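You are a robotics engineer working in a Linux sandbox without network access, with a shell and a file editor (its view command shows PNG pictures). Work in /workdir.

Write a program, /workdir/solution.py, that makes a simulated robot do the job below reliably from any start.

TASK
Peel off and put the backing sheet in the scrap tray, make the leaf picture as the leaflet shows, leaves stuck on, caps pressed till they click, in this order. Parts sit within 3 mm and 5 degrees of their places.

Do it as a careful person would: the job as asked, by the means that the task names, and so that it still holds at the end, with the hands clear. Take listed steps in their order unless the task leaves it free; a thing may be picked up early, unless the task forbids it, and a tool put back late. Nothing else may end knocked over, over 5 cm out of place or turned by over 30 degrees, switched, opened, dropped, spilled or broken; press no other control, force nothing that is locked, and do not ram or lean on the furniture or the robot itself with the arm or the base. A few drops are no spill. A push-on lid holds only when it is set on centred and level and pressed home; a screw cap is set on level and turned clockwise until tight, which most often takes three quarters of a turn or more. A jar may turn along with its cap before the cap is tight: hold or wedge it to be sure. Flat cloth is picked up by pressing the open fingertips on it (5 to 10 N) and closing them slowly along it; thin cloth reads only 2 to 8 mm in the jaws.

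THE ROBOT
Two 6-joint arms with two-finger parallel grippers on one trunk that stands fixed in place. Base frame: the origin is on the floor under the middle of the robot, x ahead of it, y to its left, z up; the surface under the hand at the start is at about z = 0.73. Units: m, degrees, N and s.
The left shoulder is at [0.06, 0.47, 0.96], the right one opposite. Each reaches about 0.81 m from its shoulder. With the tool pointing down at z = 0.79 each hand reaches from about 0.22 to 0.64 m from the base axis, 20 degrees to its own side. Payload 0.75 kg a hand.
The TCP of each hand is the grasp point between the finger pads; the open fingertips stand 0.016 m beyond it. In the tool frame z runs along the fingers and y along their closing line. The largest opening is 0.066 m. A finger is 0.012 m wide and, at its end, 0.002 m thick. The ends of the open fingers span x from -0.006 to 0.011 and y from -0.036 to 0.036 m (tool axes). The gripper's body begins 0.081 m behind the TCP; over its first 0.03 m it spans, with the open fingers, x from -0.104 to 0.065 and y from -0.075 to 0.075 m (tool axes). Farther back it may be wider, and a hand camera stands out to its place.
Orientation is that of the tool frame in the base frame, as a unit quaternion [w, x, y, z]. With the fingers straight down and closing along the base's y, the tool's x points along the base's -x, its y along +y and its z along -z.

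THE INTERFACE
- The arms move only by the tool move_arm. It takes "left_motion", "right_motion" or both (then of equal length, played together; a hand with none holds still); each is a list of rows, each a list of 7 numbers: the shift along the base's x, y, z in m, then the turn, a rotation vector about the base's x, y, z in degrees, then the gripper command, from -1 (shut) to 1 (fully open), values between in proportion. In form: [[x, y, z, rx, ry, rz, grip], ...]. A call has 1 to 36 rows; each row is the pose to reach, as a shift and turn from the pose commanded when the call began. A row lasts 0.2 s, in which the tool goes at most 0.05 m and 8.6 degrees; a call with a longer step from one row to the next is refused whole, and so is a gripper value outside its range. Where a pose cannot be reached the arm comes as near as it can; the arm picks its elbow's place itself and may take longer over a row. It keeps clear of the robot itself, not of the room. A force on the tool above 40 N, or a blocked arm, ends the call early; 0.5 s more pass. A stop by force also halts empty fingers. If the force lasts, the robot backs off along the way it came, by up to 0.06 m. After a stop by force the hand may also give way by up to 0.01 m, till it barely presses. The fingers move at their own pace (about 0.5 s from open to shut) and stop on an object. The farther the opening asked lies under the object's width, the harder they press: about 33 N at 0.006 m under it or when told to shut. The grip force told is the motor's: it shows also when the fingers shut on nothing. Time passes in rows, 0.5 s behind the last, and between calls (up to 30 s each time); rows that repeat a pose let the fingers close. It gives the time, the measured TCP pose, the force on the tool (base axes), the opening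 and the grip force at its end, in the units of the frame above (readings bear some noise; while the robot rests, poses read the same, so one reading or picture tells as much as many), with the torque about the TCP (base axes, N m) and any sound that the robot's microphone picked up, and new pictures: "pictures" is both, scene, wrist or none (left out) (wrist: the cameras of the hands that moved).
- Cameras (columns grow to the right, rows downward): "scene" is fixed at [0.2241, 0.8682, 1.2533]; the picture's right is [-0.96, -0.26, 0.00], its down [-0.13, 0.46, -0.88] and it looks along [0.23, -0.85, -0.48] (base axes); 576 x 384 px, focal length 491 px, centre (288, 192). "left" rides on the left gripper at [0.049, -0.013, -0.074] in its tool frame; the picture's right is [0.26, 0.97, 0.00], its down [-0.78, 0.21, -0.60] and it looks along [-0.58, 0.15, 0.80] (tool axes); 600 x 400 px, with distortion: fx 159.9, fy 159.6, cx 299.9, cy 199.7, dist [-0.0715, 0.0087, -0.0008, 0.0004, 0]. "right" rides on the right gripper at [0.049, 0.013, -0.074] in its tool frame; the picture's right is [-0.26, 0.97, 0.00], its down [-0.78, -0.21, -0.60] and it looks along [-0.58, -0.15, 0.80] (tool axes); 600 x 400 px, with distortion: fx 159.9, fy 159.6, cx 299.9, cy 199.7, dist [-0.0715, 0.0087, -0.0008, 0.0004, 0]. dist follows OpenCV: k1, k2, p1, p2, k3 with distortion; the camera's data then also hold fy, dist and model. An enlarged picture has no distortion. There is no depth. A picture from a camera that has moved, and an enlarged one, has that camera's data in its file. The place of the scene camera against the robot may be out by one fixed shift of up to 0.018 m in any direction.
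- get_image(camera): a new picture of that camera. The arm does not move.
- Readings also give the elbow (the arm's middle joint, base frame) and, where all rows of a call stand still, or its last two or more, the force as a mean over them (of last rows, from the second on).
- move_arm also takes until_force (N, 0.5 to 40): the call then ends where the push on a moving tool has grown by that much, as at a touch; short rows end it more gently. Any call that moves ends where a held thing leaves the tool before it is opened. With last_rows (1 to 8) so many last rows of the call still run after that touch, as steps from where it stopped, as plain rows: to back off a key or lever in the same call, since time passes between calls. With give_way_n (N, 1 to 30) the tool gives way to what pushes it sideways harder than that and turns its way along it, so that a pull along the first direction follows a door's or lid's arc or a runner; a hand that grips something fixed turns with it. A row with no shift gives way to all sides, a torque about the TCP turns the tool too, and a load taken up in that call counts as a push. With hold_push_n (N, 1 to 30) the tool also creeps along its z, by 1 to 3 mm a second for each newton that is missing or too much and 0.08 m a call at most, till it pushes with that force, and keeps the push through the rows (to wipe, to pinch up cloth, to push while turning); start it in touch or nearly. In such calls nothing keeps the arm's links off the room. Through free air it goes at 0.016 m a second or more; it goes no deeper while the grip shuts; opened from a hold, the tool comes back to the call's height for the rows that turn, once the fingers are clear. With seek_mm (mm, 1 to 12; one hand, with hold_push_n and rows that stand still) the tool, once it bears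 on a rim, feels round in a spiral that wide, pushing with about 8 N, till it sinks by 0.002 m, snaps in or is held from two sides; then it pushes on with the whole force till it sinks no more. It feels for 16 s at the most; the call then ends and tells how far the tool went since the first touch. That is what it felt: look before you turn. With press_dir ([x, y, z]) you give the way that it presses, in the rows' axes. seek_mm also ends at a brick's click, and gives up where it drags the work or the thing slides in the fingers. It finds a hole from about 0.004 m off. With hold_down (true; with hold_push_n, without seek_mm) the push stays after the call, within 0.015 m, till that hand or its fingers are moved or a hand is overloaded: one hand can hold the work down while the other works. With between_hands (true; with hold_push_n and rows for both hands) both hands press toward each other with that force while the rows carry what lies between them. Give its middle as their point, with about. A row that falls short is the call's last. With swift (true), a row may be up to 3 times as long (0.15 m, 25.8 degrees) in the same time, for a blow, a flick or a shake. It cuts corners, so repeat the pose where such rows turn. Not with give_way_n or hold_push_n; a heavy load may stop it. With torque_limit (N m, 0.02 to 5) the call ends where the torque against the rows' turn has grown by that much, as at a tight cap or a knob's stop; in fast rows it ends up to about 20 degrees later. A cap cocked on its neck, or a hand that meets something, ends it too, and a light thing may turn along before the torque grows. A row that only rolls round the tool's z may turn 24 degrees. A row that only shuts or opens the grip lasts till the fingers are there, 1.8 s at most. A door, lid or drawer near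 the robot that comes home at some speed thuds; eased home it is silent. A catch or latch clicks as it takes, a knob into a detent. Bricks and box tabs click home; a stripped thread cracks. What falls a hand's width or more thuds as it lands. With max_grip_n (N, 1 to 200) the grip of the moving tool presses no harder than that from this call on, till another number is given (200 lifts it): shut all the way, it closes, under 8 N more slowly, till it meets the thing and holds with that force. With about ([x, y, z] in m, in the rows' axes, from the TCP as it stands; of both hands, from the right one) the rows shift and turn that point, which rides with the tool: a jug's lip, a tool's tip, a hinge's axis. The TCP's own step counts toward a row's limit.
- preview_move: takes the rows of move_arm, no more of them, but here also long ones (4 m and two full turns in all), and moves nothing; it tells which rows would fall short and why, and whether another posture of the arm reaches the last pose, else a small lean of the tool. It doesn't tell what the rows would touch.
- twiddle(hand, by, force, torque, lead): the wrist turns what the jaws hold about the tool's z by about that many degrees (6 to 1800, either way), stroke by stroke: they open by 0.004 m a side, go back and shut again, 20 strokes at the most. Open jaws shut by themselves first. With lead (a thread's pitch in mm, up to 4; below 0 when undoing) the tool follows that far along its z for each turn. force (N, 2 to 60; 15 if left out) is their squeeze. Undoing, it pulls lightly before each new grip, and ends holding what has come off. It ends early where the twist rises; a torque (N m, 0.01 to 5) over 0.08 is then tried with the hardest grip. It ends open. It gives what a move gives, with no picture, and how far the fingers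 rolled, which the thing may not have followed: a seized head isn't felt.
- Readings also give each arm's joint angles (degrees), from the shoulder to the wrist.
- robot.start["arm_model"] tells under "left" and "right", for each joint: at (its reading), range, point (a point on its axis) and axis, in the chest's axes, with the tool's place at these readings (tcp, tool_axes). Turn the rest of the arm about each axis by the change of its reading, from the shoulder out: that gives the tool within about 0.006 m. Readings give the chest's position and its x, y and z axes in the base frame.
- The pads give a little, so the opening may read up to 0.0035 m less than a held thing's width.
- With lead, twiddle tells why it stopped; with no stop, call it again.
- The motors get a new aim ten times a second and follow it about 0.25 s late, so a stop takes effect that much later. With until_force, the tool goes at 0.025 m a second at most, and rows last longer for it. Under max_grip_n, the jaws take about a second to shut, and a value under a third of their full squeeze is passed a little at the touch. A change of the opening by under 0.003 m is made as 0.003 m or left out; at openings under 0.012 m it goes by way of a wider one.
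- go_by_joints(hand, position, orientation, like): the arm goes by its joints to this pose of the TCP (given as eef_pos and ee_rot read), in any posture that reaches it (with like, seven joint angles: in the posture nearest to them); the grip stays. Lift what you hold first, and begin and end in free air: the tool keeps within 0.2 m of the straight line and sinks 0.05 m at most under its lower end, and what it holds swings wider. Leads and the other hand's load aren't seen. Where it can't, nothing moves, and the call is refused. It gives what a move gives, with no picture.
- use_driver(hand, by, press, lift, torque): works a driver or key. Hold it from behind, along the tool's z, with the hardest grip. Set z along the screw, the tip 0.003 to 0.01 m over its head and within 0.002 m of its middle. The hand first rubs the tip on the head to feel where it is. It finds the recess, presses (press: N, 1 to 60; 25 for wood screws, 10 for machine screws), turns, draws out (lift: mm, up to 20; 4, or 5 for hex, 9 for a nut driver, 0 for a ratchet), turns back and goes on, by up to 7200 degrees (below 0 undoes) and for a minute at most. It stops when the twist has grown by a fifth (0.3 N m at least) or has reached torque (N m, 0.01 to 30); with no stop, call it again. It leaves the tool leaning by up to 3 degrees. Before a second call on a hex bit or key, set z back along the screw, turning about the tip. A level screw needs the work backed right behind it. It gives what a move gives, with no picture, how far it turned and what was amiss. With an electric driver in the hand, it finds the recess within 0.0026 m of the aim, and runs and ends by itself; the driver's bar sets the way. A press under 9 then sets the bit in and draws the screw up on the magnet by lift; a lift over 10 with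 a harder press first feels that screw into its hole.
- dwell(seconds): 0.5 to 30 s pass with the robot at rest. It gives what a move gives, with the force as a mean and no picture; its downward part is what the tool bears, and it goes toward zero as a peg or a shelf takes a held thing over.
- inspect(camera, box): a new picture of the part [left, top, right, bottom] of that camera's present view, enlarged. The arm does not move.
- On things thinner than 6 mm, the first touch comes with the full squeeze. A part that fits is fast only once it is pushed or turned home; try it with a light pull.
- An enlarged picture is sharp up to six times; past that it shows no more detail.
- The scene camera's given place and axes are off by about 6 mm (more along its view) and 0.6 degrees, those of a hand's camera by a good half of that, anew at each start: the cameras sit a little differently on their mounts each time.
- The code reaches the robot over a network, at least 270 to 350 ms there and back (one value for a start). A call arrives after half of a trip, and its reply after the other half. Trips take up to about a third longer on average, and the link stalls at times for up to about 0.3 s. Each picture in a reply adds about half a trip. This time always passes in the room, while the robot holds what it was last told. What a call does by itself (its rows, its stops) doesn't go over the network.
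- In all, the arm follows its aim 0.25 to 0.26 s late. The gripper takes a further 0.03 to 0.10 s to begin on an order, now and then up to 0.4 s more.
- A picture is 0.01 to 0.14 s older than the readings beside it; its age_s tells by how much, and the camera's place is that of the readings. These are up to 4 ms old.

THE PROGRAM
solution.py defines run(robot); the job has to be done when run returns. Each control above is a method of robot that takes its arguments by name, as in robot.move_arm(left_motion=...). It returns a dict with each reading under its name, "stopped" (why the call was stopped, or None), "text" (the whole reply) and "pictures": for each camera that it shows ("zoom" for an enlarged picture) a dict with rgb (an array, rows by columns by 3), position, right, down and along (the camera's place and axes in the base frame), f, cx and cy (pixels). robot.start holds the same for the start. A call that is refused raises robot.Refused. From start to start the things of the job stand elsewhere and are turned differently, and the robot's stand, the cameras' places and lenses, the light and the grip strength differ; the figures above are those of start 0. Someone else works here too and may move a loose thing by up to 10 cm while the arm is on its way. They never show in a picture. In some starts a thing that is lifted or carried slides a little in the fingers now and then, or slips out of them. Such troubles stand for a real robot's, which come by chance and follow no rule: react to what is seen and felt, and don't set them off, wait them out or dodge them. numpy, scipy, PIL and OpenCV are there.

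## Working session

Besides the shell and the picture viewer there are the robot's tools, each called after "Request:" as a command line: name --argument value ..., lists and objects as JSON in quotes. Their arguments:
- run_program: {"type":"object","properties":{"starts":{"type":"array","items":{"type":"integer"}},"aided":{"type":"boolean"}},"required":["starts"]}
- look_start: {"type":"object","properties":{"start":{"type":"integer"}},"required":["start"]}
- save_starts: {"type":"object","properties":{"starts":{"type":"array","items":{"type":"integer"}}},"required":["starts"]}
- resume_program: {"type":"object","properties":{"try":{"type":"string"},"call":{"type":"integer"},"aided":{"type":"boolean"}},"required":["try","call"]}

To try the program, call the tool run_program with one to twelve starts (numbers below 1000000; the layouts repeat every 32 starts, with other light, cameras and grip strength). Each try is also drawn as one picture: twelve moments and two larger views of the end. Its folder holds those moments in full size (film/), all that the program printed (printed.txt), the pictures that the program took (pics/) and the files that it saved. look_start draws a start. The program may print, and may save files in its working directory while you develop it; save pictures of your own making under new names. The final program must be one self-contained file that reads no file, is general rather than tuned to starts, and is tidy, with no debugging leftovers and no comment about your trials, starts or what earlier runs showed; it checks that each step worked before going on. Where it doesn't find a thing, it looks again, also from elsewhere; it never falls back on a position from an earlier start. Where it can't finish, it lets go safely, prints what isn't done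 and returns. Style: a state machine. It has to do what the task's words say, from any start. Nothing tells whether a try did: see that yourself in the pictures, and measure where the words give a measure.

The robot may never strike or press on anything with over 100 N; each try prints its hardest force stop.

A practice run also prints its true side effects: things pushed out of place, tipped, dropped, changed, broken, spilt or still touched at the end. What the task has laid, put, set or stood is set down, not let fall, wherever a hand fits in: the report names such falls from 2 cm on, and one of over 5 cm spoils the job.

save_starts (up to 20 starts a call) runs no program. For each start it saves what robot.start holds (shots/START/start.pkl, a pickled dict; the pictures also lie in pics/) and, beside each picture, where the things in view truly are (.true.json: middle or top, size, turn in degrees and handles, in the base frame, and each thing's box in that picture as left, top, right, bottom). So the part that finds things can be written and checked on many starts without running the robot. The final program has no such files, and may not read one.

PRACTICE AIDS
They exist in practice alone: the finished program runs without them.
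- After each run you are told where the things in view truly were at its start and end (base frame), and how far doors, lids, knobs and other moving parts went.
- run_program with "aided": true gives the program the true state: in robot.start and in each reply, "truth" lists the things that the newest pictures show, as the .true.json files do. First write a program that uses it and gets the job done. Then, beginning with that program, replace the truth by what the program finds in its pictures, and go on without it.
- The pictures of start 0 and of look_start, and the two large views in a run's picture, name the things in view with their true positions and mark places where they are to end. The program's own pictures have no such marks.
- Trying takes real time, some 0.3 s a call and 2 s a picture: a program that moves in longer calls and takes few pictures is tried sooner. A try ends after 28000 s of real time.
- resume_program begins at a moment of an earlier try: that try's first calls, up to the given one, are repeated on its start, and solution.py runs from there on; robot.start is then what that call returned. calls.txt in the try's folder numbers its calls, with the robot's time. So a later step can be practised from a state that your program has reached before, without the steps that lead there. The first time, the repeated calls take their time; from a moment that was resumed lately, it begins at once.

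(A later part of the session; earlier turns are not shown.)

```bash
cd /workdir && cat src/e_hand.py src/f_scene.py
```

```text
# ---------------------------------------------------------------- the hands

OFFSET_SIGMA = np.array([2.5, 1.2, 1.8, 3.0, 2.0, 2.5]) * DEG
PLAY_SIGMA = np.array([0.08, 0.2, 0.2, 0.25, 0.3, 0.4]) * DEG
SHIFT_SIGMA = np.array([0.015, 0.015, 0.004])
SCATTER = np.array([0.055, 0.13, 0.25, 0.1, 0.18, 0.12]) * DEG
STIFFNESS = np.array([2.5, 4.5, 4.8, 1.2, 2.6, 1.0]) / DEG
FINGER_BOX = [210, 100, 390, 220]
TRUNK_X = 0.148
HAND_CORNERS = np.array([(0.094, 0.025, -0.092), (0.094, -0.025, -0.092), (0.028, 0.102, -0.07),
                         (0.028, -0.102, -0.07), (0.053, 0, -0.185)])


class Link:
    """The robot, its newest readings, and how many clicks it has heard."""

    def __init__(self, robot):
        self.robot = robot
        self.readings = dict(robot.start)
        self.clicks = 0

    def call(self, control, **arguments):
        try:
            reply = getattr(self.robot, control)(**arguments)
        except self.robot.Refused as refusal:
            raise Setback(f"the robot refused {control}: {refusal}")
        self.readings.update(reply)
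        self.clicks += any(line.startswith("heard") and ("snap" in line or "click" in line)
                           for line in reply["text"].splitlines())
        return reply


def friction(joints):
    """How far each joint trails its aim while it slides."""
    reach = np.sin(joints[1] + 0.2) + np.sin(joints[1] + joints[2])
    return np.array([0.12, 0.2 + 0.43 * reach, 0.5, 0.17, 0.25, 0.12]) * DEG - 0.8 * SCATTER


def between(start, end, shares, point):
    """Tool poses that take a point of the tool straight from start to end, never turning to face the robot."""
    a, b = heading_of(start), heading_of(end)
    first, last = turn(-UP * a) @ start.R, turn(-UP * b) @ end.R
    axes = turn(times(a + shares * (b - a), UP)) @ turn(times(shares, turn_of(last @ first.T))) @ first
    return Pose(start(point) + times(shares, end(point) - start(point)), axes) @ Pose(-point)


class Hand:
    """One arm with its gripper and camera.

    The joints' readings are off by a fixed part and by play; both are estimated from pictures, so that
    pose is where the tool truly is. The joints are soft: each is aimed ahead by its friction and by its sag,
    which is learnt from the readings. hold is the pose of the held part in the tool frame."""

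    def __init__(self, link, side):
        self.link, self.side, self.sign = link, side, np.sign(SHOULDER[side][1])
        self.mount, self.wide, self.calibrated, self.located = None, None, False, False
        self.error = np.zeros(15)
        self.covariance = np.diag(np.r_[OFFSET_SIGMA, PLAY_SIGMA, SHIFT_SIGMA] ** 2)
        self.joints = self.aim = joints_of(side, self._read_pose())
        self.sag = np.zeros(6)
        self.opening = OPENING
        self.held, self.hold = None, None

    def reading(self, name):
        return self.link.readings[f"{self.side}_{name}"]

    def _read_pose(self):
        return Pose(self.reading("eef_pos"), Rotation.from_quat(np.roll(self.reading("ee_rot"), -1)).as_matrix())

    @property
    def gap(self):
        return self.reading("finger_gap")

    @property
    def pose(self):
        return chain_of(self.side, self.joints + self.error[:6] + self.error[6:12])[0].shifted(self.error[12:])

    def joints_for(self, tool):
        return joints_of(self.side, tool.shifted(-self.error[12:])) - self.error[:6] - self.error[6:12]

    def strain(self, tools):
        """0 where the arm takes a pose with ease, 1 at the limit of a joint or close to the trunk."""
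        joints = self.joints_for(tools)
        _, shoulder, elbow, roll, pitch, twist = np.moveaxis(joints, -1, 0) / DEG
        room = chain_of(self.side, joints)[0][..., None](HAND_CORNERS)[..., 0].min(-1) - TRUNK_X
        beyond = length(tools((0, 0, -HAND_LENGTH)) - SHOULDER[self.side]) - 0.59
        return np.max([abs(twist) / 1500, (shoulder - 52) / 16, (55 - elbow) / 27, (elbow - 140) / 25, (abs(roll) - 40) / 40,
                       (25 - pitch) / 13, (pitch - 100) / 20, (abs(twist) - 135) / 30, (0.04 - room) / 0.03,
                       (abs(heading_of(tools)) / DEG - 85) / 45], 0) + 30 * np.maximum(beyond, 0)

    def _moved_to(self, joints):
        """Takes new joint readings; the further a joint went, the less is known of its play."""
        travel = np.abs(joints - self.joints)
        kept = np.exp(-travel / (3 * DEG))
        fade = np.r_[np.ones(6), kept, np.ones(3)]
        noise = np.r_[travel * 0.002 * DEG, PLAY_SIGMA ** 2 * (1 - kept ** 2), np.zeros(3)]
        self.error = self.error * fade
        self.covariance = self.covariance * np.outer(fade, fade) + np.diag(noise)
        self.joints = joints

    def _play(self, aims, **options):
        """Runs rows that take the joints' aim through these values."""
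        start, tools = chain_of(self.side, self.aim)[0], chain_of(self.side, aims)[0]
        twists = np.array([np.zeros(6)] + [tools[row] - start for row in range(len(aims))])
        rows = []
        for last, twist in zip(twists, twists[1:]):
            count = int(max(length((twist - last)[:3]) / 0.045, length((twist - last)[3:]) / (8 * DEG))) + 1
            rows += [[*t[:3], *t[3:] / DEG, 2 * self.opening / OPENING - 1]
                     for t in np.linspace(last, twist, count + 1)[1:]]
        reply = self.link.call("move_arm", **{f"{self.side}_motion": np.array(rows).tolist()}, **options)
        self._moved_to(joints_of(self.side, self._read_pose()))
        self.aim = aims[-1]
        if reply["stopped"] or "out of reach" in reply["text"]:
            self.aim = self.joints + (0 if reply["stopped"] else self.sag)
            raise Setback(f"the {self.side} arm was stopped: {reply['stopped'] or 'out of reach'}")
        return reply

    def _drive(self, path, trust, loads=0.0, **options):
        """Takes the joints along the path, aiming ahead of each moving one by its friction and its load."""
        here, lead, aims = self.joints, np.zeros(6), []
        for joints in path:
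            going = np.abs(joints - here) > 0.01 * DEG
            lead = np.where(going, np.sign(joints - here) * friction(joints), lead)
            here = np.where(going, joints, here)
            aims.append(here + self.sag + lead)
        reply = self._play(np.array(aims) + loads / STIFFNESS, **options)
        self.sag = self.sag + trust * (here - self.joints)
        return reply

    def move(self, *goals, step=0.02, trust=0.9):
        """Takes the fingertips along straight lines through the goals, easing into each."""
        path, start = [], self.pose
        for goal in goals:
            swing = abs(heading_of(goal) - heading_of(start)) + length(goal.R[2] - start.R[2])
            count = int(max(length(goal.p - start.p) / step, swing / (6 * DEG))) + 1
            shares = np.r_[np.arange(1, count), count - np.array([0.4, 0.12, 0])] / count
            path += list(self.joints_for(between(start, goal, shares, FINGER_TIP)))
            start = goal
        for rows in np.array_split(path, len(path) // (9 if self.held else 22) + 1):
            self._drive(rows, trust)

    def miss(self, goal, point):
        """The shift of a point of the tool, and the turn, that are left to go."""
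        return np.r_[goal(point) - self.pose(point), (goal - self.pose)[3:]]

    def nudge(self, goal, point, weights, trust=0.35):
        """One small step toward the goal, made with as few joints as will do: each brings its scatter."""
        pose, jacobian = chain_of(self.side, self.joints)
        effect = np.vstack([jacobian[:3] + np.cross(jacobian[3:].T, pose.R @ point).T, jacobian[3:]]) / weights[:, None]
        wanted, best = self.miss(goal, point) / weights, (np.inf, None)
        for used in np.ndindex((2,) * 6):
            columns = effect * used
            step = np.linalg.solve(columns.T @ columns + 1000 * np.eye(6), columns.T @ wanted)
            left = length(wanted - effect @ step)
            cost = left ** 2 + 100 * max(left - 0.7, 0) + np.sum((columns * SCATTER) ** 2)
            if cost < best[0]:
                best = (cost, step)
        return self._drive([self.joints + best[1]], trust)

    def settle(self, goal, point=FINGER_TIP, across=0.0007, height=0.001, angle=1.0 * DEG):
        """Steps a point of the tool to the goal, within these tolerances."""
        weights = np.array([across, across, height, angle, angle, angle])
        for _ in range(12):
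            if length(self.miss(goal, point) / weights) < 1:
                return
            self.nudge(goal, point, weights)
        if length(self.miss(goal, point) / weights) > 3:
            raise Setback(f"the {self.side} hand doesn't get where it should")

    def press(self, goal, point, force):
        """Goes toward the goal and then builds up a downward push at a point of the tool."""
        path = self.joints_for(between(self.pose, goal, np.minimum(np.arange(1, 9) / 3, 1), point))
        pose, jacobian = chain_of(self.side, path[-1])
        load = jacobian.T @ np.r_[-UP, np.cross(pose.R @ point, -UP)]
        return self._drive(path, 0, times(force * np.clip((np.arange(8) - 2) / 4, 0, 1), load))

    def relax(self):
        return self._drive([self.joints] * 2, 0)

    def open_to(self, gap):
        if gap != self.opening:
            self.opening = gap
            self.relax()

    def _placed(self, view):
        view.pose = self.pose @ self.mount.pose @ Pose(R=self.wide.told.R.T @ view.told.R)
        for solid in finger_solids(self.gap):
            view.hide(self.pose(solid))
        return view

    def _enlarged(self, box):
        return View(self.link.call("inspect", camera=self.side, box=[int(v) for v in box])["pictures"]["zoom"])

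    def picture(self):
        self.wide = View(self._drive([self.joints], 0, pictures="wrist")["pictures"][self.side])
        self.mount = self.mount or Body(self._read_pose().inverse() @ self.wide.told, spread_of(0.003, 0.004))
        return self._placed(self.wide)

    def zoom(self, points):
        """An enlarged picture that shows the points; it follows a plain picture from the same place."""
        pixels = np.clip(self.wide.project(points), 0, self.wide.size)
        low, high = pixels.min(0), pixels.max(0)
        half = np.clip(np.max((high - low) / self.wide.size) * 0.5, 1 / 12, 0.35) * self.wide.size
        middle = np.clip((low + high) / 2, half, self.wide.size - half)
        return self._placed(self._enlarged(np.r_[middle - half, middle + half]))

    def calibrate(self):
        """Finds how the camera sits on the hand, from where it sees the fingertips."""
        self.picture()
        view = self._enlarged(FINGER_BOX)
        view.pose = self.mount.pose @ Pose(R=self.wide.told.R.T @ view.told.R)
        mount, fingers = Body(self.mount.pose, self.mount.spread), Body(Pose(), outline=finger_edges(self.gap))
        fit_edges([view], [fingers], mount)
        if fingers.match > 0.7:
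            self.mount, self.calibrated = mount, True
        return self.calibrated

    def doubt(self, share):
        """Forgets a share of what is known about the arm's errors."""
        self.covariance = self.covariance + np.diag((share * np.r_[OFFSET_SIGMA, PLAY_SIGMA, SHIFT_SIGMA]) ** 2)

    def fit(self, views, bodies, screens=(), tries=16):
        """Fits the bodies and this hand's own pose to its views."""
        jacobian = chain_of(self.side, self.joints)[1]
        root = np.linalg.cholesky(self.covariance)
        carrier = Body(self.pose, np.hstack([jacobian, jacobian, np.eye(6, 3)]) @ root)
        step, covariance = fit_edges(views, bodies, carrier, screens, tries)
        self.error = self.error + root @ step
        self.covariance = root @ covariance @ root.T + np.diag(np.r_[np.zeros(6), (PLAY_SIGMA / 4) ** 2, np.zeros(3)])
# ---------------------------------------------------------------- what lies where

def best_of(things, trials):
    """Runs each trial from the same state of the things, and keeps the state after the one that scores highest."""
    def restore(states):
        for thing, state in zip(things, states):
            vars(thing).update(state)

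    start, results = [dict(vars(thing)) for thing in things], []
    for trial in trials:
        restore(start)
        results.append((trial(), [dict(vars(thing)) for thing in things]))
    score, states = max(results, key=lambda result: result[0], default=(0, start))
    restore(states)
    return score


class Scene:
    """The parts of the job. Those in known lie at a known place, and are followed in every picture."""

    def __init__(self):
        self.mat, self.board, self.stands = Mat(), Board(), Stands()
        self.panel, self.sheet, self.tray, self.frame = Panel(), Sheet(), Tray(), Frame()
        self.leaves = [Leaf(*row) for row in DESIGN]
        self.pins, self.caps = [Pin(corner) for corner in CORNERS], [Cap() for _ in CORNERS]
        self.known = []

    def note(self, part, pose, spread, base=None):
        part.put(pose, spread, base)
        if part not in self.known:
            self.known.append(part)

    def forget(self, part):
        if part in self.known:
            self.known.remove(part)

    def loose(self, parts):
        return [part for part in parts if part.base is None]

    def obstacles(self, but=None):
        """All that stands up from the table, other than this part and what rides on it."""
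        return [part for part in (self.board, self.stands, *self.known) if but is None or but not in (part, part.base)]

    def floor(self, points, margin=0.0, but=None):
        """The height of the highest thing within the margin of each point."""
        heights = [np.where(part.distance(points) < margin, part.top, TABLE_Z) for part in self.obstacles(but)]
        if self.tray in self.known:
            heights.append(np.where(self.tray.contains(points), self.tray.top - self.tray.depth, TABLE_Z))
        return np.max(heights, 0)

    def crowding(self, tools, part):
        """0 where the open fingers have room round the part, 1 where they would touch something else."""
        points = tools[..., None](gripper_points(part.gap))
        room = np.min([np.where(points[..., 2] < other.top + 0.0005, other.distance(points), 1).min(-1)
                       for other in self.obstacles(part)], 0)
        return np.clip(1 - room / 0.005, 0, 2)

    def on_table(self, points):
        """Whether the points lie on the job's own table, in front of the leaflet."""
        local = self.mat.pose.inverse()(points)
        return (local[..., 0] > -0.29) & (local[..., 0] < 0.16) & (np.abs(local[..., 1]) < 0.42)

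    def look(self, hand, *focus):
        """Updates the hand, what it holds and all that it sees; each focus holds points to be enlarged."""
        views = [hand.picture()] + [hand.zoom(points) for points in focus]
        held = [hand.held] if hand.held else []
        if hand.held and hand.held is not self.sheet:
            self._follow_held(hand, views)
        elif hand.held:
            hand.held.pose = hand.pose @ hand.hold
        best_of([hand, *views, *self.known], self._trials(hand, views, held))
        return views

    def _trials(self, hand, views, screens):
        """A fit from what is known; if that matches badly, also one that doubts the hand's pose."""
        yield lambda: self._follow(hand, views, screens, 0)
        if self.agreement() < 0.4 or not hand.located:
            yield lambda: 0.85 * self._follow(hand, views, screens, 0.4)

    def _follow(self, hand, views, screens, doubt):
        hand.doubt(doubt)
        before = [(part, part.local, part.spread) for part in self.known]
        for part in self.loose(self.known[1:]):
            part.loosen(lying(0.0003, 0.2 * DEG * (part not in self.caps)))
        hand.fit(views, self.known, screens, 60 if doubt else 12)
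        for part, local, spread in before:
            if max(other.match for other in self.known if part in (other, other.base)) < 0.25:
                part.local, part.spread = local, spread
        return sum(part.support for part in self.known)

    def agreement(self):
        """The share of all edges in sight that the last fit found."""
        return sum(part.support for part in self.known) / max(sum(part.in_sight for part in self.known), 1)

    def _follow_held(self, hand, views):
        part, axes = hand.held, np.kron(np.eye(2), hand.pose.R)

        def fit(factor):
            part.put(hand.pose @ hand.hold, axes @ part.slack * factor)
            fit_edges(views[-1:], [part])
            return part.match - 0.02 * factor

        best_of([part], [lambda: fit(1), lambda: fit(6)])
        if part.match > part.least_match:
            hand.hold = hand.pose.inverse() @ part.pose
        part.pose = hand.pose @ hand.hold

    def find_mat(self, hand):
        """Looks for the mat with the panel on it, and ties the frame of the scene to it."""
        view, mat, panel = hand.picture(), self.mat, self.panel

        def fit(guess):
            mat.put(guess.levelled(MAT_Z), lying(0.03, 4 * DEG))
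            panel.put(guess.levelled(MAT_Z + panel.thick), lying(0.002, 1 * DEG), mat)
            hand.fit([view], [mat, panel], tries=40)
            return (mat.match + panel.match) / 2 * (min(mat.in_sight, panel.in_sight) > 45)

        guesses = search(view, [mat, panel], np.array([0.53, 0, MAT_Z + 0.003]), 0.25)
        if best_of([hand, view, mat, panel], [lambda: 0.45] + [partial(fit, guess) for guess in guesses]) <= 0.45:
            return False
        self.note(mat, mat.pose, spread_of())
        for part in (self.board, self.stands):
            part.put(mat.pose @ part.place, spread_of())
        self.note(panel, panel.pose, lying(0.003, 1.5 * DEG))
        for pin in self.pins:
            self.note(pin, panel.pose @ pin.place, lying(0.0002, 0), panel)
        self.note(self.sheet, panel.pose, spread_of(), panel)
        return True

    def find_panel(self, view):
        """Checks that the panel, with all that rides on it, matches the view; if not, looks for it nearby."""
        panel, before = self.panel, self.panel.pose
        riders = [part for part in self.known if panel in (part, part.base)]
        if sum(part.support for part in riders) > 0.35 * sum(part.in_sight for part in riders):
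            return True

        def fit(guess):
            panel.put(guess.levelled(before.p[2]), lying(0.005, 3 * DEG))
            panel.pose = panel.nearest_to(before)
            fit_edges([view], riders)
            return sum(part.support for part in riders) / max(sum(part.in_sight for part in riders), 60)

        top = self.frame if self.frame.base else panel
        guesses = search(view, [top], top.pose.p, 0.13)
        return best_of(riders, [lambda: 0.45] + [partial(fit, guess) for guess in guesses]) > 0.45

    def find(self, hand, part, view, centre, half, hints=()):
        """Looks for the part in the view, within half of the centre, and notes how it lies."""
        self.forget(part)
        eye = view.pose.p
        for guess in [*part.guesses(view, centre, half), *hints]:
            if not self.on_table(guess.p) or self._taken(part, guess.p):
                continue
            large = part.half * view.focal[0] / length(guess.p - eye) > 35 or part.half > 0.05
            close = view if large else hand.zoom(guess.p + CORNERS * (part.half + 0.008))
            trials = [partial(self._fit_stance, part, close, Pose(point, axes), spread, oddness)
                      for axes, height, spread, oddness in part.stances(guess)
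                      for point in self._rests(eye, guess.p, height)]
            if best_of([part], [lambda: part.least_match] + trials) > part.least_match:
                self.note(part, part.pose, part.spread)
                return True
        return False

    def _taken(self, part, point):
        return any(length((other.pose.p - point)[:2]) < max(other.half, 0.012) for other in self.known
                   if other.half < 0.05 and other.half * 4 > part.half)

    def _rests(self, eye, point, height):
        """The points on a line of sight that lie at this height over something, or nearly over it."""
        levels = np.unique(np.round(self.floor(point + lattice(*[np.arange(-0.03, 0.031, 0.003)] * 2)), 3))
        points = eye + times((levels + height - eye[2]) / (point[2] - eye[2]), point - eye)
        return points[np.abs(self.floor(points[:, None] + CORNERS * 0.004) - levels[:, None]).min(1) < 0.001]

    def _fit_stance(self, part, view, pose, spread, oddness):
        part.put(pose, spread)
        fit_edges([view], [part], screens=self.known, tries=6)
        return part.match - oddness
```

```bash
cd /workdir && cat src/g_plan.py src/h_worker.py
```

```text
# ---------------------------------------------------------------- choosing hands and holds

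DETOUR = 0.3
IMPOSSIBLE = 10.0
HEADINGS = np.arange(-120, 121, 10) * DEG

# A hand takes a part from start to goal; tool is its pose in the frame of the part.
Way = namedtuple("Way", "hand tool start goal cost")
Slide = namedtuple("Slide", "handle panel cost")


class Planner:
    """Weighs the ways to move a part. An effort of 1 is the most that an arm can do."""

    def __init__(self, scene, hands):
        self.scene, self.hands = scene, hands

    def efforts(self, part, poses, crowded=True):
        """The effort of each hand and hold (the last two axes) with the part at these poses."""
        tools = poses[..., None] @ part.holds
        crowding = self.scene.crowding(tools, part) if crowded else 0
        return np.stack([hand.strain(tools) + crowding for hand in self.hands], -2)

    def easiest(self, part, poses, crowded=True):
        return self.efforts(part, part.alike(poses), crowded).min(-3)

    @staticmethod
    def cost(part, first, second):
        worse = np.maximum(first, second)
        return part.hold_costs + worse + 0.2 * np.minimum(first, second) + IMPOSSIBLE * (worse >= 1)

    def reach(self, part, goals):
        """The least cost of bringing the part from where it lies to each of the goals."""
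        return self.cost(part, self.easiest(part, part.pose), self.easiest(part, goals, False)).min((-2, -1))

    def way(self, part, goal, dragged=False):
        """The best way to the goal or, unless the part is dragged, to a pose that looks like it."""
        starts, goals = part.alike(part.pose), part.alike(goal)
        swings = np.abs(wrap(starts.yaw[:, None] - goals.yaw))
        swings = np.where(np.eye(len(swings), dtype=bool) | (not dragged), swings * part.half, 2 * IMPOSSIBLE)
        costs = self.cost(part, self.efforts(part, starts)[:, None], self.efforts(part, goals, not dragged))
        costs += swings[..., None, None]
        start, end, hand, hold = best = lowest(costs)
        return Way(self.hands[hand], part.holds[hold], starts[start], goals[end], costs[best])

    def free_spots(self, part):
        """Points on the board with room for the part and the fingers."""
        scene, room = self.scene, part.half + 0.018
        points = scene.mat.pose(lattice(np.arange(-0.21, 0.08, 0.024), np.arange(-0.33, 0.331, 0.033),
                                        BOARD_Z - MAT_Z)).reshape(-1, 3)
        return points[(scene.floor(points, room, part) < BOARD_Z + 0.0005) & (scene.board.distance(points) < -room + 0.002)]

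    def relay(self, part, goal):
        """The best pose at which to put the part down and take it anew on its way, and the cost of both legs."""
        yaws = np.arange(0, part.symmetry - 1e-6, 20 * DEG)
        stops = Pose.flat(self.free_spots(part)[:, None] + UP * part.thick, yaws).listed()
        if not len(stops.p):
            return None, 2 * IMPOSSIBLE
        at_stops = self.easiest(part, stops, False)
        legs = [self.cost(part, self.easiest(part, end), at_stops).min((-2, -1)) for end in (part.pose, goal)]
        costs = 0.4 * legs[0] + legs[1] + 0.1 * length(stops.p - part.pose.p)
        return stops[costs.argmin()], costs.min() + DETOUR

    def righting(self, cap):
        """The way that turns a fallen cap most nearly upright, to a spot where the hand can lean either way."""
        axis, grip = cap.pose.R[:, 2], Pose(UP * 0.003 - FINGER_TIP)
        headings = HEADINGS if axis[2] < -0.9 else wrap(bearing(axis) + np.array([0, np.pi]))
        picks = Pose(cap.pose.p, tool_axes(headings[:, None], TILTS)) @ grip
        spots = self.free_spots(cap)[:, None, None] + UP * 0.009
        puts = Pose(spots, tool_axes(HEADINGS[::2, None], TILTS)) @ grip
        leans = np.abs(wrap(np.arctan2(along(headings) @ axis, axis[2])[:, None, None] + TILTS[:, None] - TILTS))
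        turns = 0.4 * leans + np.where(leans < 100 * DEG, np.clip(leans / DEG - 20, 0, 16) / 16, 1 + leans / 4)
        options = []
        for hand in self.hands:
            at_puts = (hand.strain(puts) + self.scene.crowding(puts, cap)).max(-1)
            put = lowest(at_puts + 0.5 * length(spots[:, 0] - cap.pose.p))
            effort = np.maximum(hand.strain(picks) + self.scene.crowding(picks, cap), at_puts[put])
            effort += IMPOSSIBLE * (effort >= 1)
            heading, first, last = best = lowest(effort[..., None] + turns)
            tool = cap.pose.inverse() @ picks[heading, first]
            goal = puts[put][last] @ tool.inverse()
            goal = goal.raised(cap.half * np.sin(goal.lean) + cap.thick * abs(np.cos(goal.lean)) - 0.009)
            options.append((effort[heading, first] + turns[best], Way(hand, tool, cap.pose, goal, effort[heading, first])))
        return min(options, key=lambda option: option[0])[1]

    def slides(self):
        """Where the panel can be slid; the first choice is to leave it."""
        scene, panel = self.scene, self.scene.panel.pose
        if scene.frame.base:
            shifts = lattice(np.arange(-0.06, 0.001, 0.02), np.arange(-0.16, 0.161, 0.04), scene.panel.thick)
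            options = [(scene.frame, scene.mat.pose @ Pose(shift)) for shift in shifts.reshape(-1, 3)]
        else:
            options = [(pin, panel @ Pose(corner * shift)) for pin, corner in zip(scene.pins[:2], CORNERS)
                       for shift in (0.02, 0.03, 0.04)]
        slides = [Slide(None, panel, 0.0)]
        for handle, goal in options:
            if length(goal.p - panel.p) > 0.015 and self.clear_for_panel(goal):
                way = self.way(handle, goal @ handle.local, dragged=True)
                slides.append(Slide(handle, goal, DETOUR + 0.2 * way.cost + 0.5 * length(goal.p - panel.p)))
        return slides, Pose([slide.panel.p for slide in slides], [slide.panel.R for slide in slides])

    def clear_for_panel(self, goal):
        panel = self.scene.panel
        rim = square_edges(panel.half, 0).points
        swept = np.linspace(panel.pose(rim), goal(rim), 16)[4:]
        return self.scene.floor(swept, 0.006, panel).max() < MAT_Z + 0.001

    def best_slide(self, costs_with):
        """The slide that pays best, given the cost of the work ahead for an array of the panel's poses."""
        slides, panels = self.slides()
        return slides[np.argmin(costs_with(panels) + [slide.cost for slide in slides])]

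    def next_cap(self, caps, pins):
        """Shares the caps out among the pins. Returns the next cap, its pin, and the slide that comes first."""
        slides, panels = self.slides()
        at_caps = np.array([self.easiest(cap, cap.pose) for cap in caps])
        at_pins = np.array([self.easiest(caps[0], panels @ pin.local @ pin.seat, False) for pin in pins])
        direct = self.cost(Cap, at_caps[:, None, None], at_pins).min((-2, -1))
        relayed = self.cost(Cap, 0.1, at_pins).min((-2, -1)) + DETOUR + 0.1
        pairs = np.minimum(direct, relayed) + [slide.cost for slide in slides]
        each = np.arange(len(caps))
        order = min(permutations(range(len(pins)), len(caps)), key=lambda order: pairs[each, order].min(1).sum())
        costs = pairs[each, order]
        if (costs.argmin(1) == 0).any():
            slide, cap = 0, np.where(costs.argmin(1) == 0, costs[:, 0], np.inf).argmin()
        else:
            slide = np.minimum(costs, costs.min(1, keepdims=True) + DETOUR).sum(0).argmin()
            cap = (costs[:, slide] - costs.min(1)).argmin()
        return caps[cap], pins[order[cap]], slides[slide]
# ---------------------------------------------------------------- looking, taking and putting

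CLEAR_Z = 0.805
HOVER = 0.035
REGION_HALF = 0.115
NEAR_REGIONS = [(-0.17, y) for y in (-0.1, -0.31, 0.1, 0.31)]
FAR_REGIONS = [(0.05, y) for y in (0.31, 0.1, -0.1, -0.31)]
PROBES = [0 * UP] + [0.0015 * along(angle * DEG) for angle in (0, 180, 60, 240, 120, 300)]


class Worker:
    """The two hands at work, one at a time; the other waits at the side."""

    def __init__(self, robot):
        self.link, self.scene = Link(robot), Scene()
        self.hands = self.left, self.right = [Hand(self.link, side) for side in SHOULDER]
        self.planner = Planner(self.scene, self.hands)
        self.hand, self.origin, self.handled = self.left, None, None

    def travel(self, goal):
        """Goes up, across and down."""
        ways = [pose.raised(CLEAR_Z - pose(FINGER_TIP)[2]) for pose in (self.hand.pose, goal)
                if pose(FINGER_TIP)[2] < CLEAR_Z - 0.004]
        self.hand.move(*ways, goal, step=0.035)

    def park(self):
        self.travel(Pose((0.3, 0.44 * self.hand.sign, 0.98), tool_axes(0)))
        self.hand.open_to(OPENING)

    def use(self, hand):
        if hand is not self.hand:
            self.park()
            self.hand = hand
        if not hand.calibrated:
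            self._calibrate()
        if not hand.located:
            self._locate()
        return hand

    def _calibrate(self):
        """Tries the fingertips against one background after another."""
        hand = self.hand
        for heading, tilt in ((30, 25), (0, 0), (55, 40), (-20, 45), (10, -15)):
            self.travel(tips_at((0.38, 0.42 * hand.sign, 1.0), hand.sign * heading * DEG, tilt * DEG))
            if hand.calibrate():
                return
        raise Setback(f"the {hand.side} camera doesn't make out the fingertips")

    def _locate(self):
        """Finds the mat, or once that is known, the hand's own place against it."""
        hand, scene = self.hand, self.scene
        for x, y, heading in ((0.4, 0.07, -12), (0.35, 0.16, -25), (0.45, -0.03, -5), (0.42, 0.2, -10)):
            if scene.known:
                x, y = scene.mat.pose((x - 0.53, y * hand.sign, 0))[:2] * [1, hand.sign]
            self.travel(tips_at((x, y * hand.sign, 1.0), heading * hand.sign * DEG, 12 * DEG))
            if scene.known or scene.find_mat(hand):
                scene.look(hand, scene.mat.surroundings(0.02))
                if scene.mat.match > 0.5 and scene.mat.in_sight > 100:
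                    hand.located = True
                    return
        raise Setback(f"the {hand.side} camera doesn't find the mat")

    def view(self, point, distance, slant, *focus):
        """Looks at a point from this far, and from about this far off the vertical, where things don't glare."""
        headings = HEADINGS[7:-7, None]
        tools = Pose(point, tool_axes(headings, TILTS)) @ Pose(np.array([0.085, 0, -1]) * distance - [0.049, 0, -0.074])
        costs = [2 * hand.strain(tools) + np.abs(TILTS + 5 * DEG - slant) + 0.1 * np.abs(headings)
                 + 0.6 * length(point - SHOULDER[hand.side]) + 0.08 * (hand is not self.hand) for hand in self.hands]
        hand, heading, tilt = lowest(costs)
        self.use(self.hands[hand])
        self.travel(tools[heading, tilt])
        self.hand.open_to(OPENING)
        return self.scene.look(self.hand, *focus)

    def sweep(self, parts, centres, distance=0.27, slant=22 * DEG):
        """Looks round each centre in turn, till all the parts are found."""
        scene = self.scene
        for centre in centres:
            missing = [part for part in parts if part not in scene.known]
            if not missing:
                return
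            wide, close = self.view(centre, distance, slant, centre + CORNERS * REGION_HALF)
            for part in missing:
                view, half = (wide, 0.3) if part.half > 0.05 else (close, REGION_HALF)
                if not scene.find(self.hand, part, view, centre, half) and part in scene.caps:
                    break

    def regions(self, places):
        return [self.scene.mat.pose((x, y, 0)) for x, y in places]

    def require(self, part):
        """Looks for a part that isn't known: where it was last, then everywhere, then from elsewhere."""
        last = [np.r_[part.pose.p[:2], MAT_Z]] if part.local else []
        for distance, slant in ((0.24, 22 * DEG), (0.3, 34 * DEG), (0.22, -8 * DEG)):
            self.sweep([part], last, distance, slant)
        for distance, slant in ((0.24, 26 * DEG), (0.22, 5 * DEG)):
            self.sweep([part], self.regions(NEAR_REGIONS + FAR_REGIONS), distance, slant)
        if part not in self.scene.known:
            raise Setback(f"the {part.name} is nowhere to be seen")

    def look_at_panel(self, *focus):
        """A look before something is put on the panel, or done to it."""
        before, views = self.scene.panel.pose, self.scene.look(self.hand, *focus)
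        if not self.scene.find_panel(views[0]):
            raise Setback("the panel doesn't show where it was")
        if length(self.scene.panel.pose.p - before.p) > 0.015:
            raise Setback("the panel has been moved")
        return views

    def reach_for(self, part, way):
        """Brings the open fingers round the part."""
        if way.cost >= IMPOSSIBLE:
            raise Setback(f"no hand can take the {part.name} where it should go")
        hand, scene = self.use(way.hand), self.scene
        self.travel((way.start @ way.tool).raised(HOVER))
        self.handled = part
        hand.open_to(part.gap)
        if part.base:
            self.look_at_panel(part.surroundings(0.015))
        elif not scene.find(hand, part, scene.look(hand, part.surroundings(0.02))[1], way.start.p, 0.02, [way.start]):
            raise Setback(f"the {part.name} isn't where it was")
        change = part.nearest_to(way.start) - way.start
        if length(change[:3]) > 0.012 or length(change[3:]) > 20 * DEG:
            raise Setback(f"the {part.name} lies otherwise than it seemed")
        for height in (0.012, 0):
            tool = (part.nearest_to(way.start) @ way.tool).raised(height)
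            hand.move(tool.raised(0.002))
            hand.settle(tool, across=0.0012, height=0.001 + height / 5, angle=1.5 * DEG)
            scene.look(hand, (hand.pose @ way.tool.inverse()).p + CORNERS * min(part.half + 0.008, 0.06))
            if part.in_sight > 20 and part.match < 0.2:
                scene.forget(part if part.base is None else None)
                raise Setback(f"the {part.name} isn't under the fingers")
        hand.settle(part.nearest_to(way.start) @ way.tool, across=0.0015, height=0.001, angle=2 * DEG)
        return hand

    def pick(self, part, way):
        hand = self.reach_for(part, way)
        self.origin = part.nearest_to(way.start)
        hand.open_to(0)
        self.scene.forget(part)
        part.put(self.origin, spread_of())
        if hand.gap < 0.006 and part is not self.scene.sheet:
            raise Setback(f"the fingers missed the {part.name}")
        hand.held, hand.hold = part, part.gripped(hand.pose.inverse() @ self.origin)

    def over(self, target, height=0.0):
        """The tool pose that has the held part this far over the target."""
        return (target.pose @ self.hand.hold.inverse()).raised(height)

    def carry(self, target):
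        """Lifts the held part just over all that is in the way, and takes it over the target."""
        hand, part = self.hand, self.hand.held
        start, goal = (hand.pose @ hand.hold).p, target.pose.p
        level = self.scene.floor(np.linspace(start, goal, 40), 1.2 * part.half + 0.012).max() + part.thick + 0.013
        hand.move(hand.pose.raised(max(level - start[2], 0.004)))
        hand.move(self.over(target, level - goal[2]))

    def look_at_held(self, target):
        hand = self.hand
        focus = (hand.pose @ hand.hold).p + CORNERS * (hand.held.half + 0.006)
        views = self.look_at_panel(focus) if target.base else self.scene.look(hand, focus)
        if hand.held.in_sight > 20 and hand.held.match < 0.2:
            raise Setback(f"the {hand.held.name} has shifted in the fingers")
        return views

    def set_down(self, target):
        """Lowers the held part onto the target and lets go."""
        hand = self.hand
        for height in (0.009, 0.003):
            self.look_at_held(target)
            if height > 0.005:
                hand.move(self.over(target, height + 0.002))
            hand.settle(self.over(target, height), hand.hold.p, across=0.0008, height=0.001 + height / 5)
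        hand.press(self.over(target), hand.hold.p, 3)
        self.let_go()

    def let_go(self):
        hand, part = self.hand, self.hand.held
        hand.relax()
        part.put(hand.pose @ hand.hold, spread_of())
        hand.held = None
        hand.open_to(part.gap)
        hand.move(hand.pose.raised(0.025))

    def shift(self, part, way):
        """Puts the part down elsewhere on the board."""
        self.pick(part, way)
        target = Body(way.goal)
        self.carry(target)
        self.set_down(target)
        view = self.scene.look(self.hand, part.surroundings(0.03))[1]
        self.scene.find(self.hand, part, view, part.pose.p, 0.03)
        self.require(part)

    def fetch(self, part, base, place):
        """Takes the part and carries it over a place on the base, by way of a stop if that is easier."""
        way = self.planner.way(part, base.pose @ place)
        if way.cost > DETOUR + 0.2 and part.half < 0.05:
            stop, cost = self.planner.relay(part, base.pose @ place)
            if cost < way.cost:
                self.shift(part, self.planner.way(part, stop))
                way = self.planner.way(part, base.pose @ place)
        target = Body()
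        target.put(way.goal, spread_of(), base)
        self.pick(part, way)
        self.carry(target)
        return target

    def thread(self, target, depth):
        """Feels the held part down over pins that enter it by this depth, trying beside the aim if they block it."""
        hand = self.hand
        angle = min(0.0008 / hand.held.half, 1.5 * DEG)
        for probe in PROBES:
            aside = turn(UP * heading_of(hand.pose)) @ probe
            for _ in range(2):
                hand.settle(self.over(target, depth + 0.003).shifted(aside), hand.hold.p, 0.0006, 0.001, angle)
                before = self.over(target) - hand.pose
                self.look_at_held(target)
                if length((self.over(target) - hand.pose - before)[:2]) < 0.0004:
                    break
            hand.settle(self.over(target, depth + 0.0025).shifted(aside), hand.hold.p, 0.0005, 0.001, angle)
            if self._sink(self.over(target).shifted(aside), depth - 0.004, angle):
                return
            hand.relax()
            hand.move(self.over(target, depth + 0.004).shifted(aside), trust=0.3)
        raise Setback(f"the {hand.held.name} doesn't go over the pin")

    def _sink(self, goal, enough, angle):
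        """Lowers the held part in small steps. False if it stops sinking before it is low enough."""
        hand, stalls = self.hand, 0
        weights = np.array([0.0005, 0.0005, 0.0007, angle, angle, angle])
        height = -hand.miss(goal, hand.hold.p)[2]
        while height > enough and stalls < 3:
            hand.nudge(goal.raised(height - 0.002 - 0.0007 * stalls), hand.hold.p, weights, trust=0)
            height, before = -hand.miss(goal, hand.hold.p)[2], height
            stalls = stalls + 1 if before - height < 0.0006 else 0
        return height <= enough

    def slide(self, handle, goal):
        """Slides the panel to the goal by a pin or by the frame."""
        scene, panel = self.scene, self.scene.panel
        if handle is None:
            return
        hand = self.reach_for(handle, self.planner.way(handle, goal @ handle.local, dragged=True))
        hand.open_to(0)
        if hand.gap < 0.002:
            raise Setback(f"the fingers missed the {handle.name}")
        sag, lift = hand.sag, 0.001
        for _ in range(5 if handle is scene.frame else 1):
            hold = hand.pose.inverse() @ panel.pose
            tool = (goal @ hold.inverse()).raised(lift)
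            lift = 0
            try:
                hand.move(tool, step=0.008, trust=0.7)
                for _ in range(3):
                    hand.nudge(tool, hold.p, np.array([0.0006, 0.0006, 0.002, 0.02, 0.02, 0.006]), trust=0.7)
            finally:
                panel.put((hand.pose @ hold).levelled(panel.top), lying(0.003, 3 * DEG))
            scene.look(hand)
            if length(panel.surroundings() - goal(CORNERS * 0.097)).max() < 0.0012:
                break
        hand.sag = sag
        hand.relax()
        hand.open_to(handle.gap)
        hand.move(hand.pose.raised(HOVER))
        panel.loosen(lying(0.002, 1 * DEG))
        self.look_at_panel()

    def back_off(self):
        """Leaves the hand empty and clear of everything; a part that it holds goes back where it was."""
        hand, part = self.hand, self.hand.held
        if part and (hand.gap > 0.004 or part is self.scene.sheet):
            try:
                self.carry(Body(self.origin))
                hand.move(self.over(Body(self.origin), 0.003))
                hand.settle(self.over(Body(self.origin), 0.002), hand.hold.p, 0.002, 0.0015, 3 * DEG)
            except Setback as setback:
                print(f"Setback: {setback}")
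        if part:
            part.put(hand.pose @ hand.hold, spread_of())
            hand.held = None
        if hand.opening == 0:
            hand.open_to(self.handled.gap)
        hand.move(hand.pose.raised(max(CLEAR_Z + 0.02 - hand.pose(FINGER_TIP)[2], 0.002)))
        self.scene.panel.loosen(lying(0.002, 1 * DEG))
```

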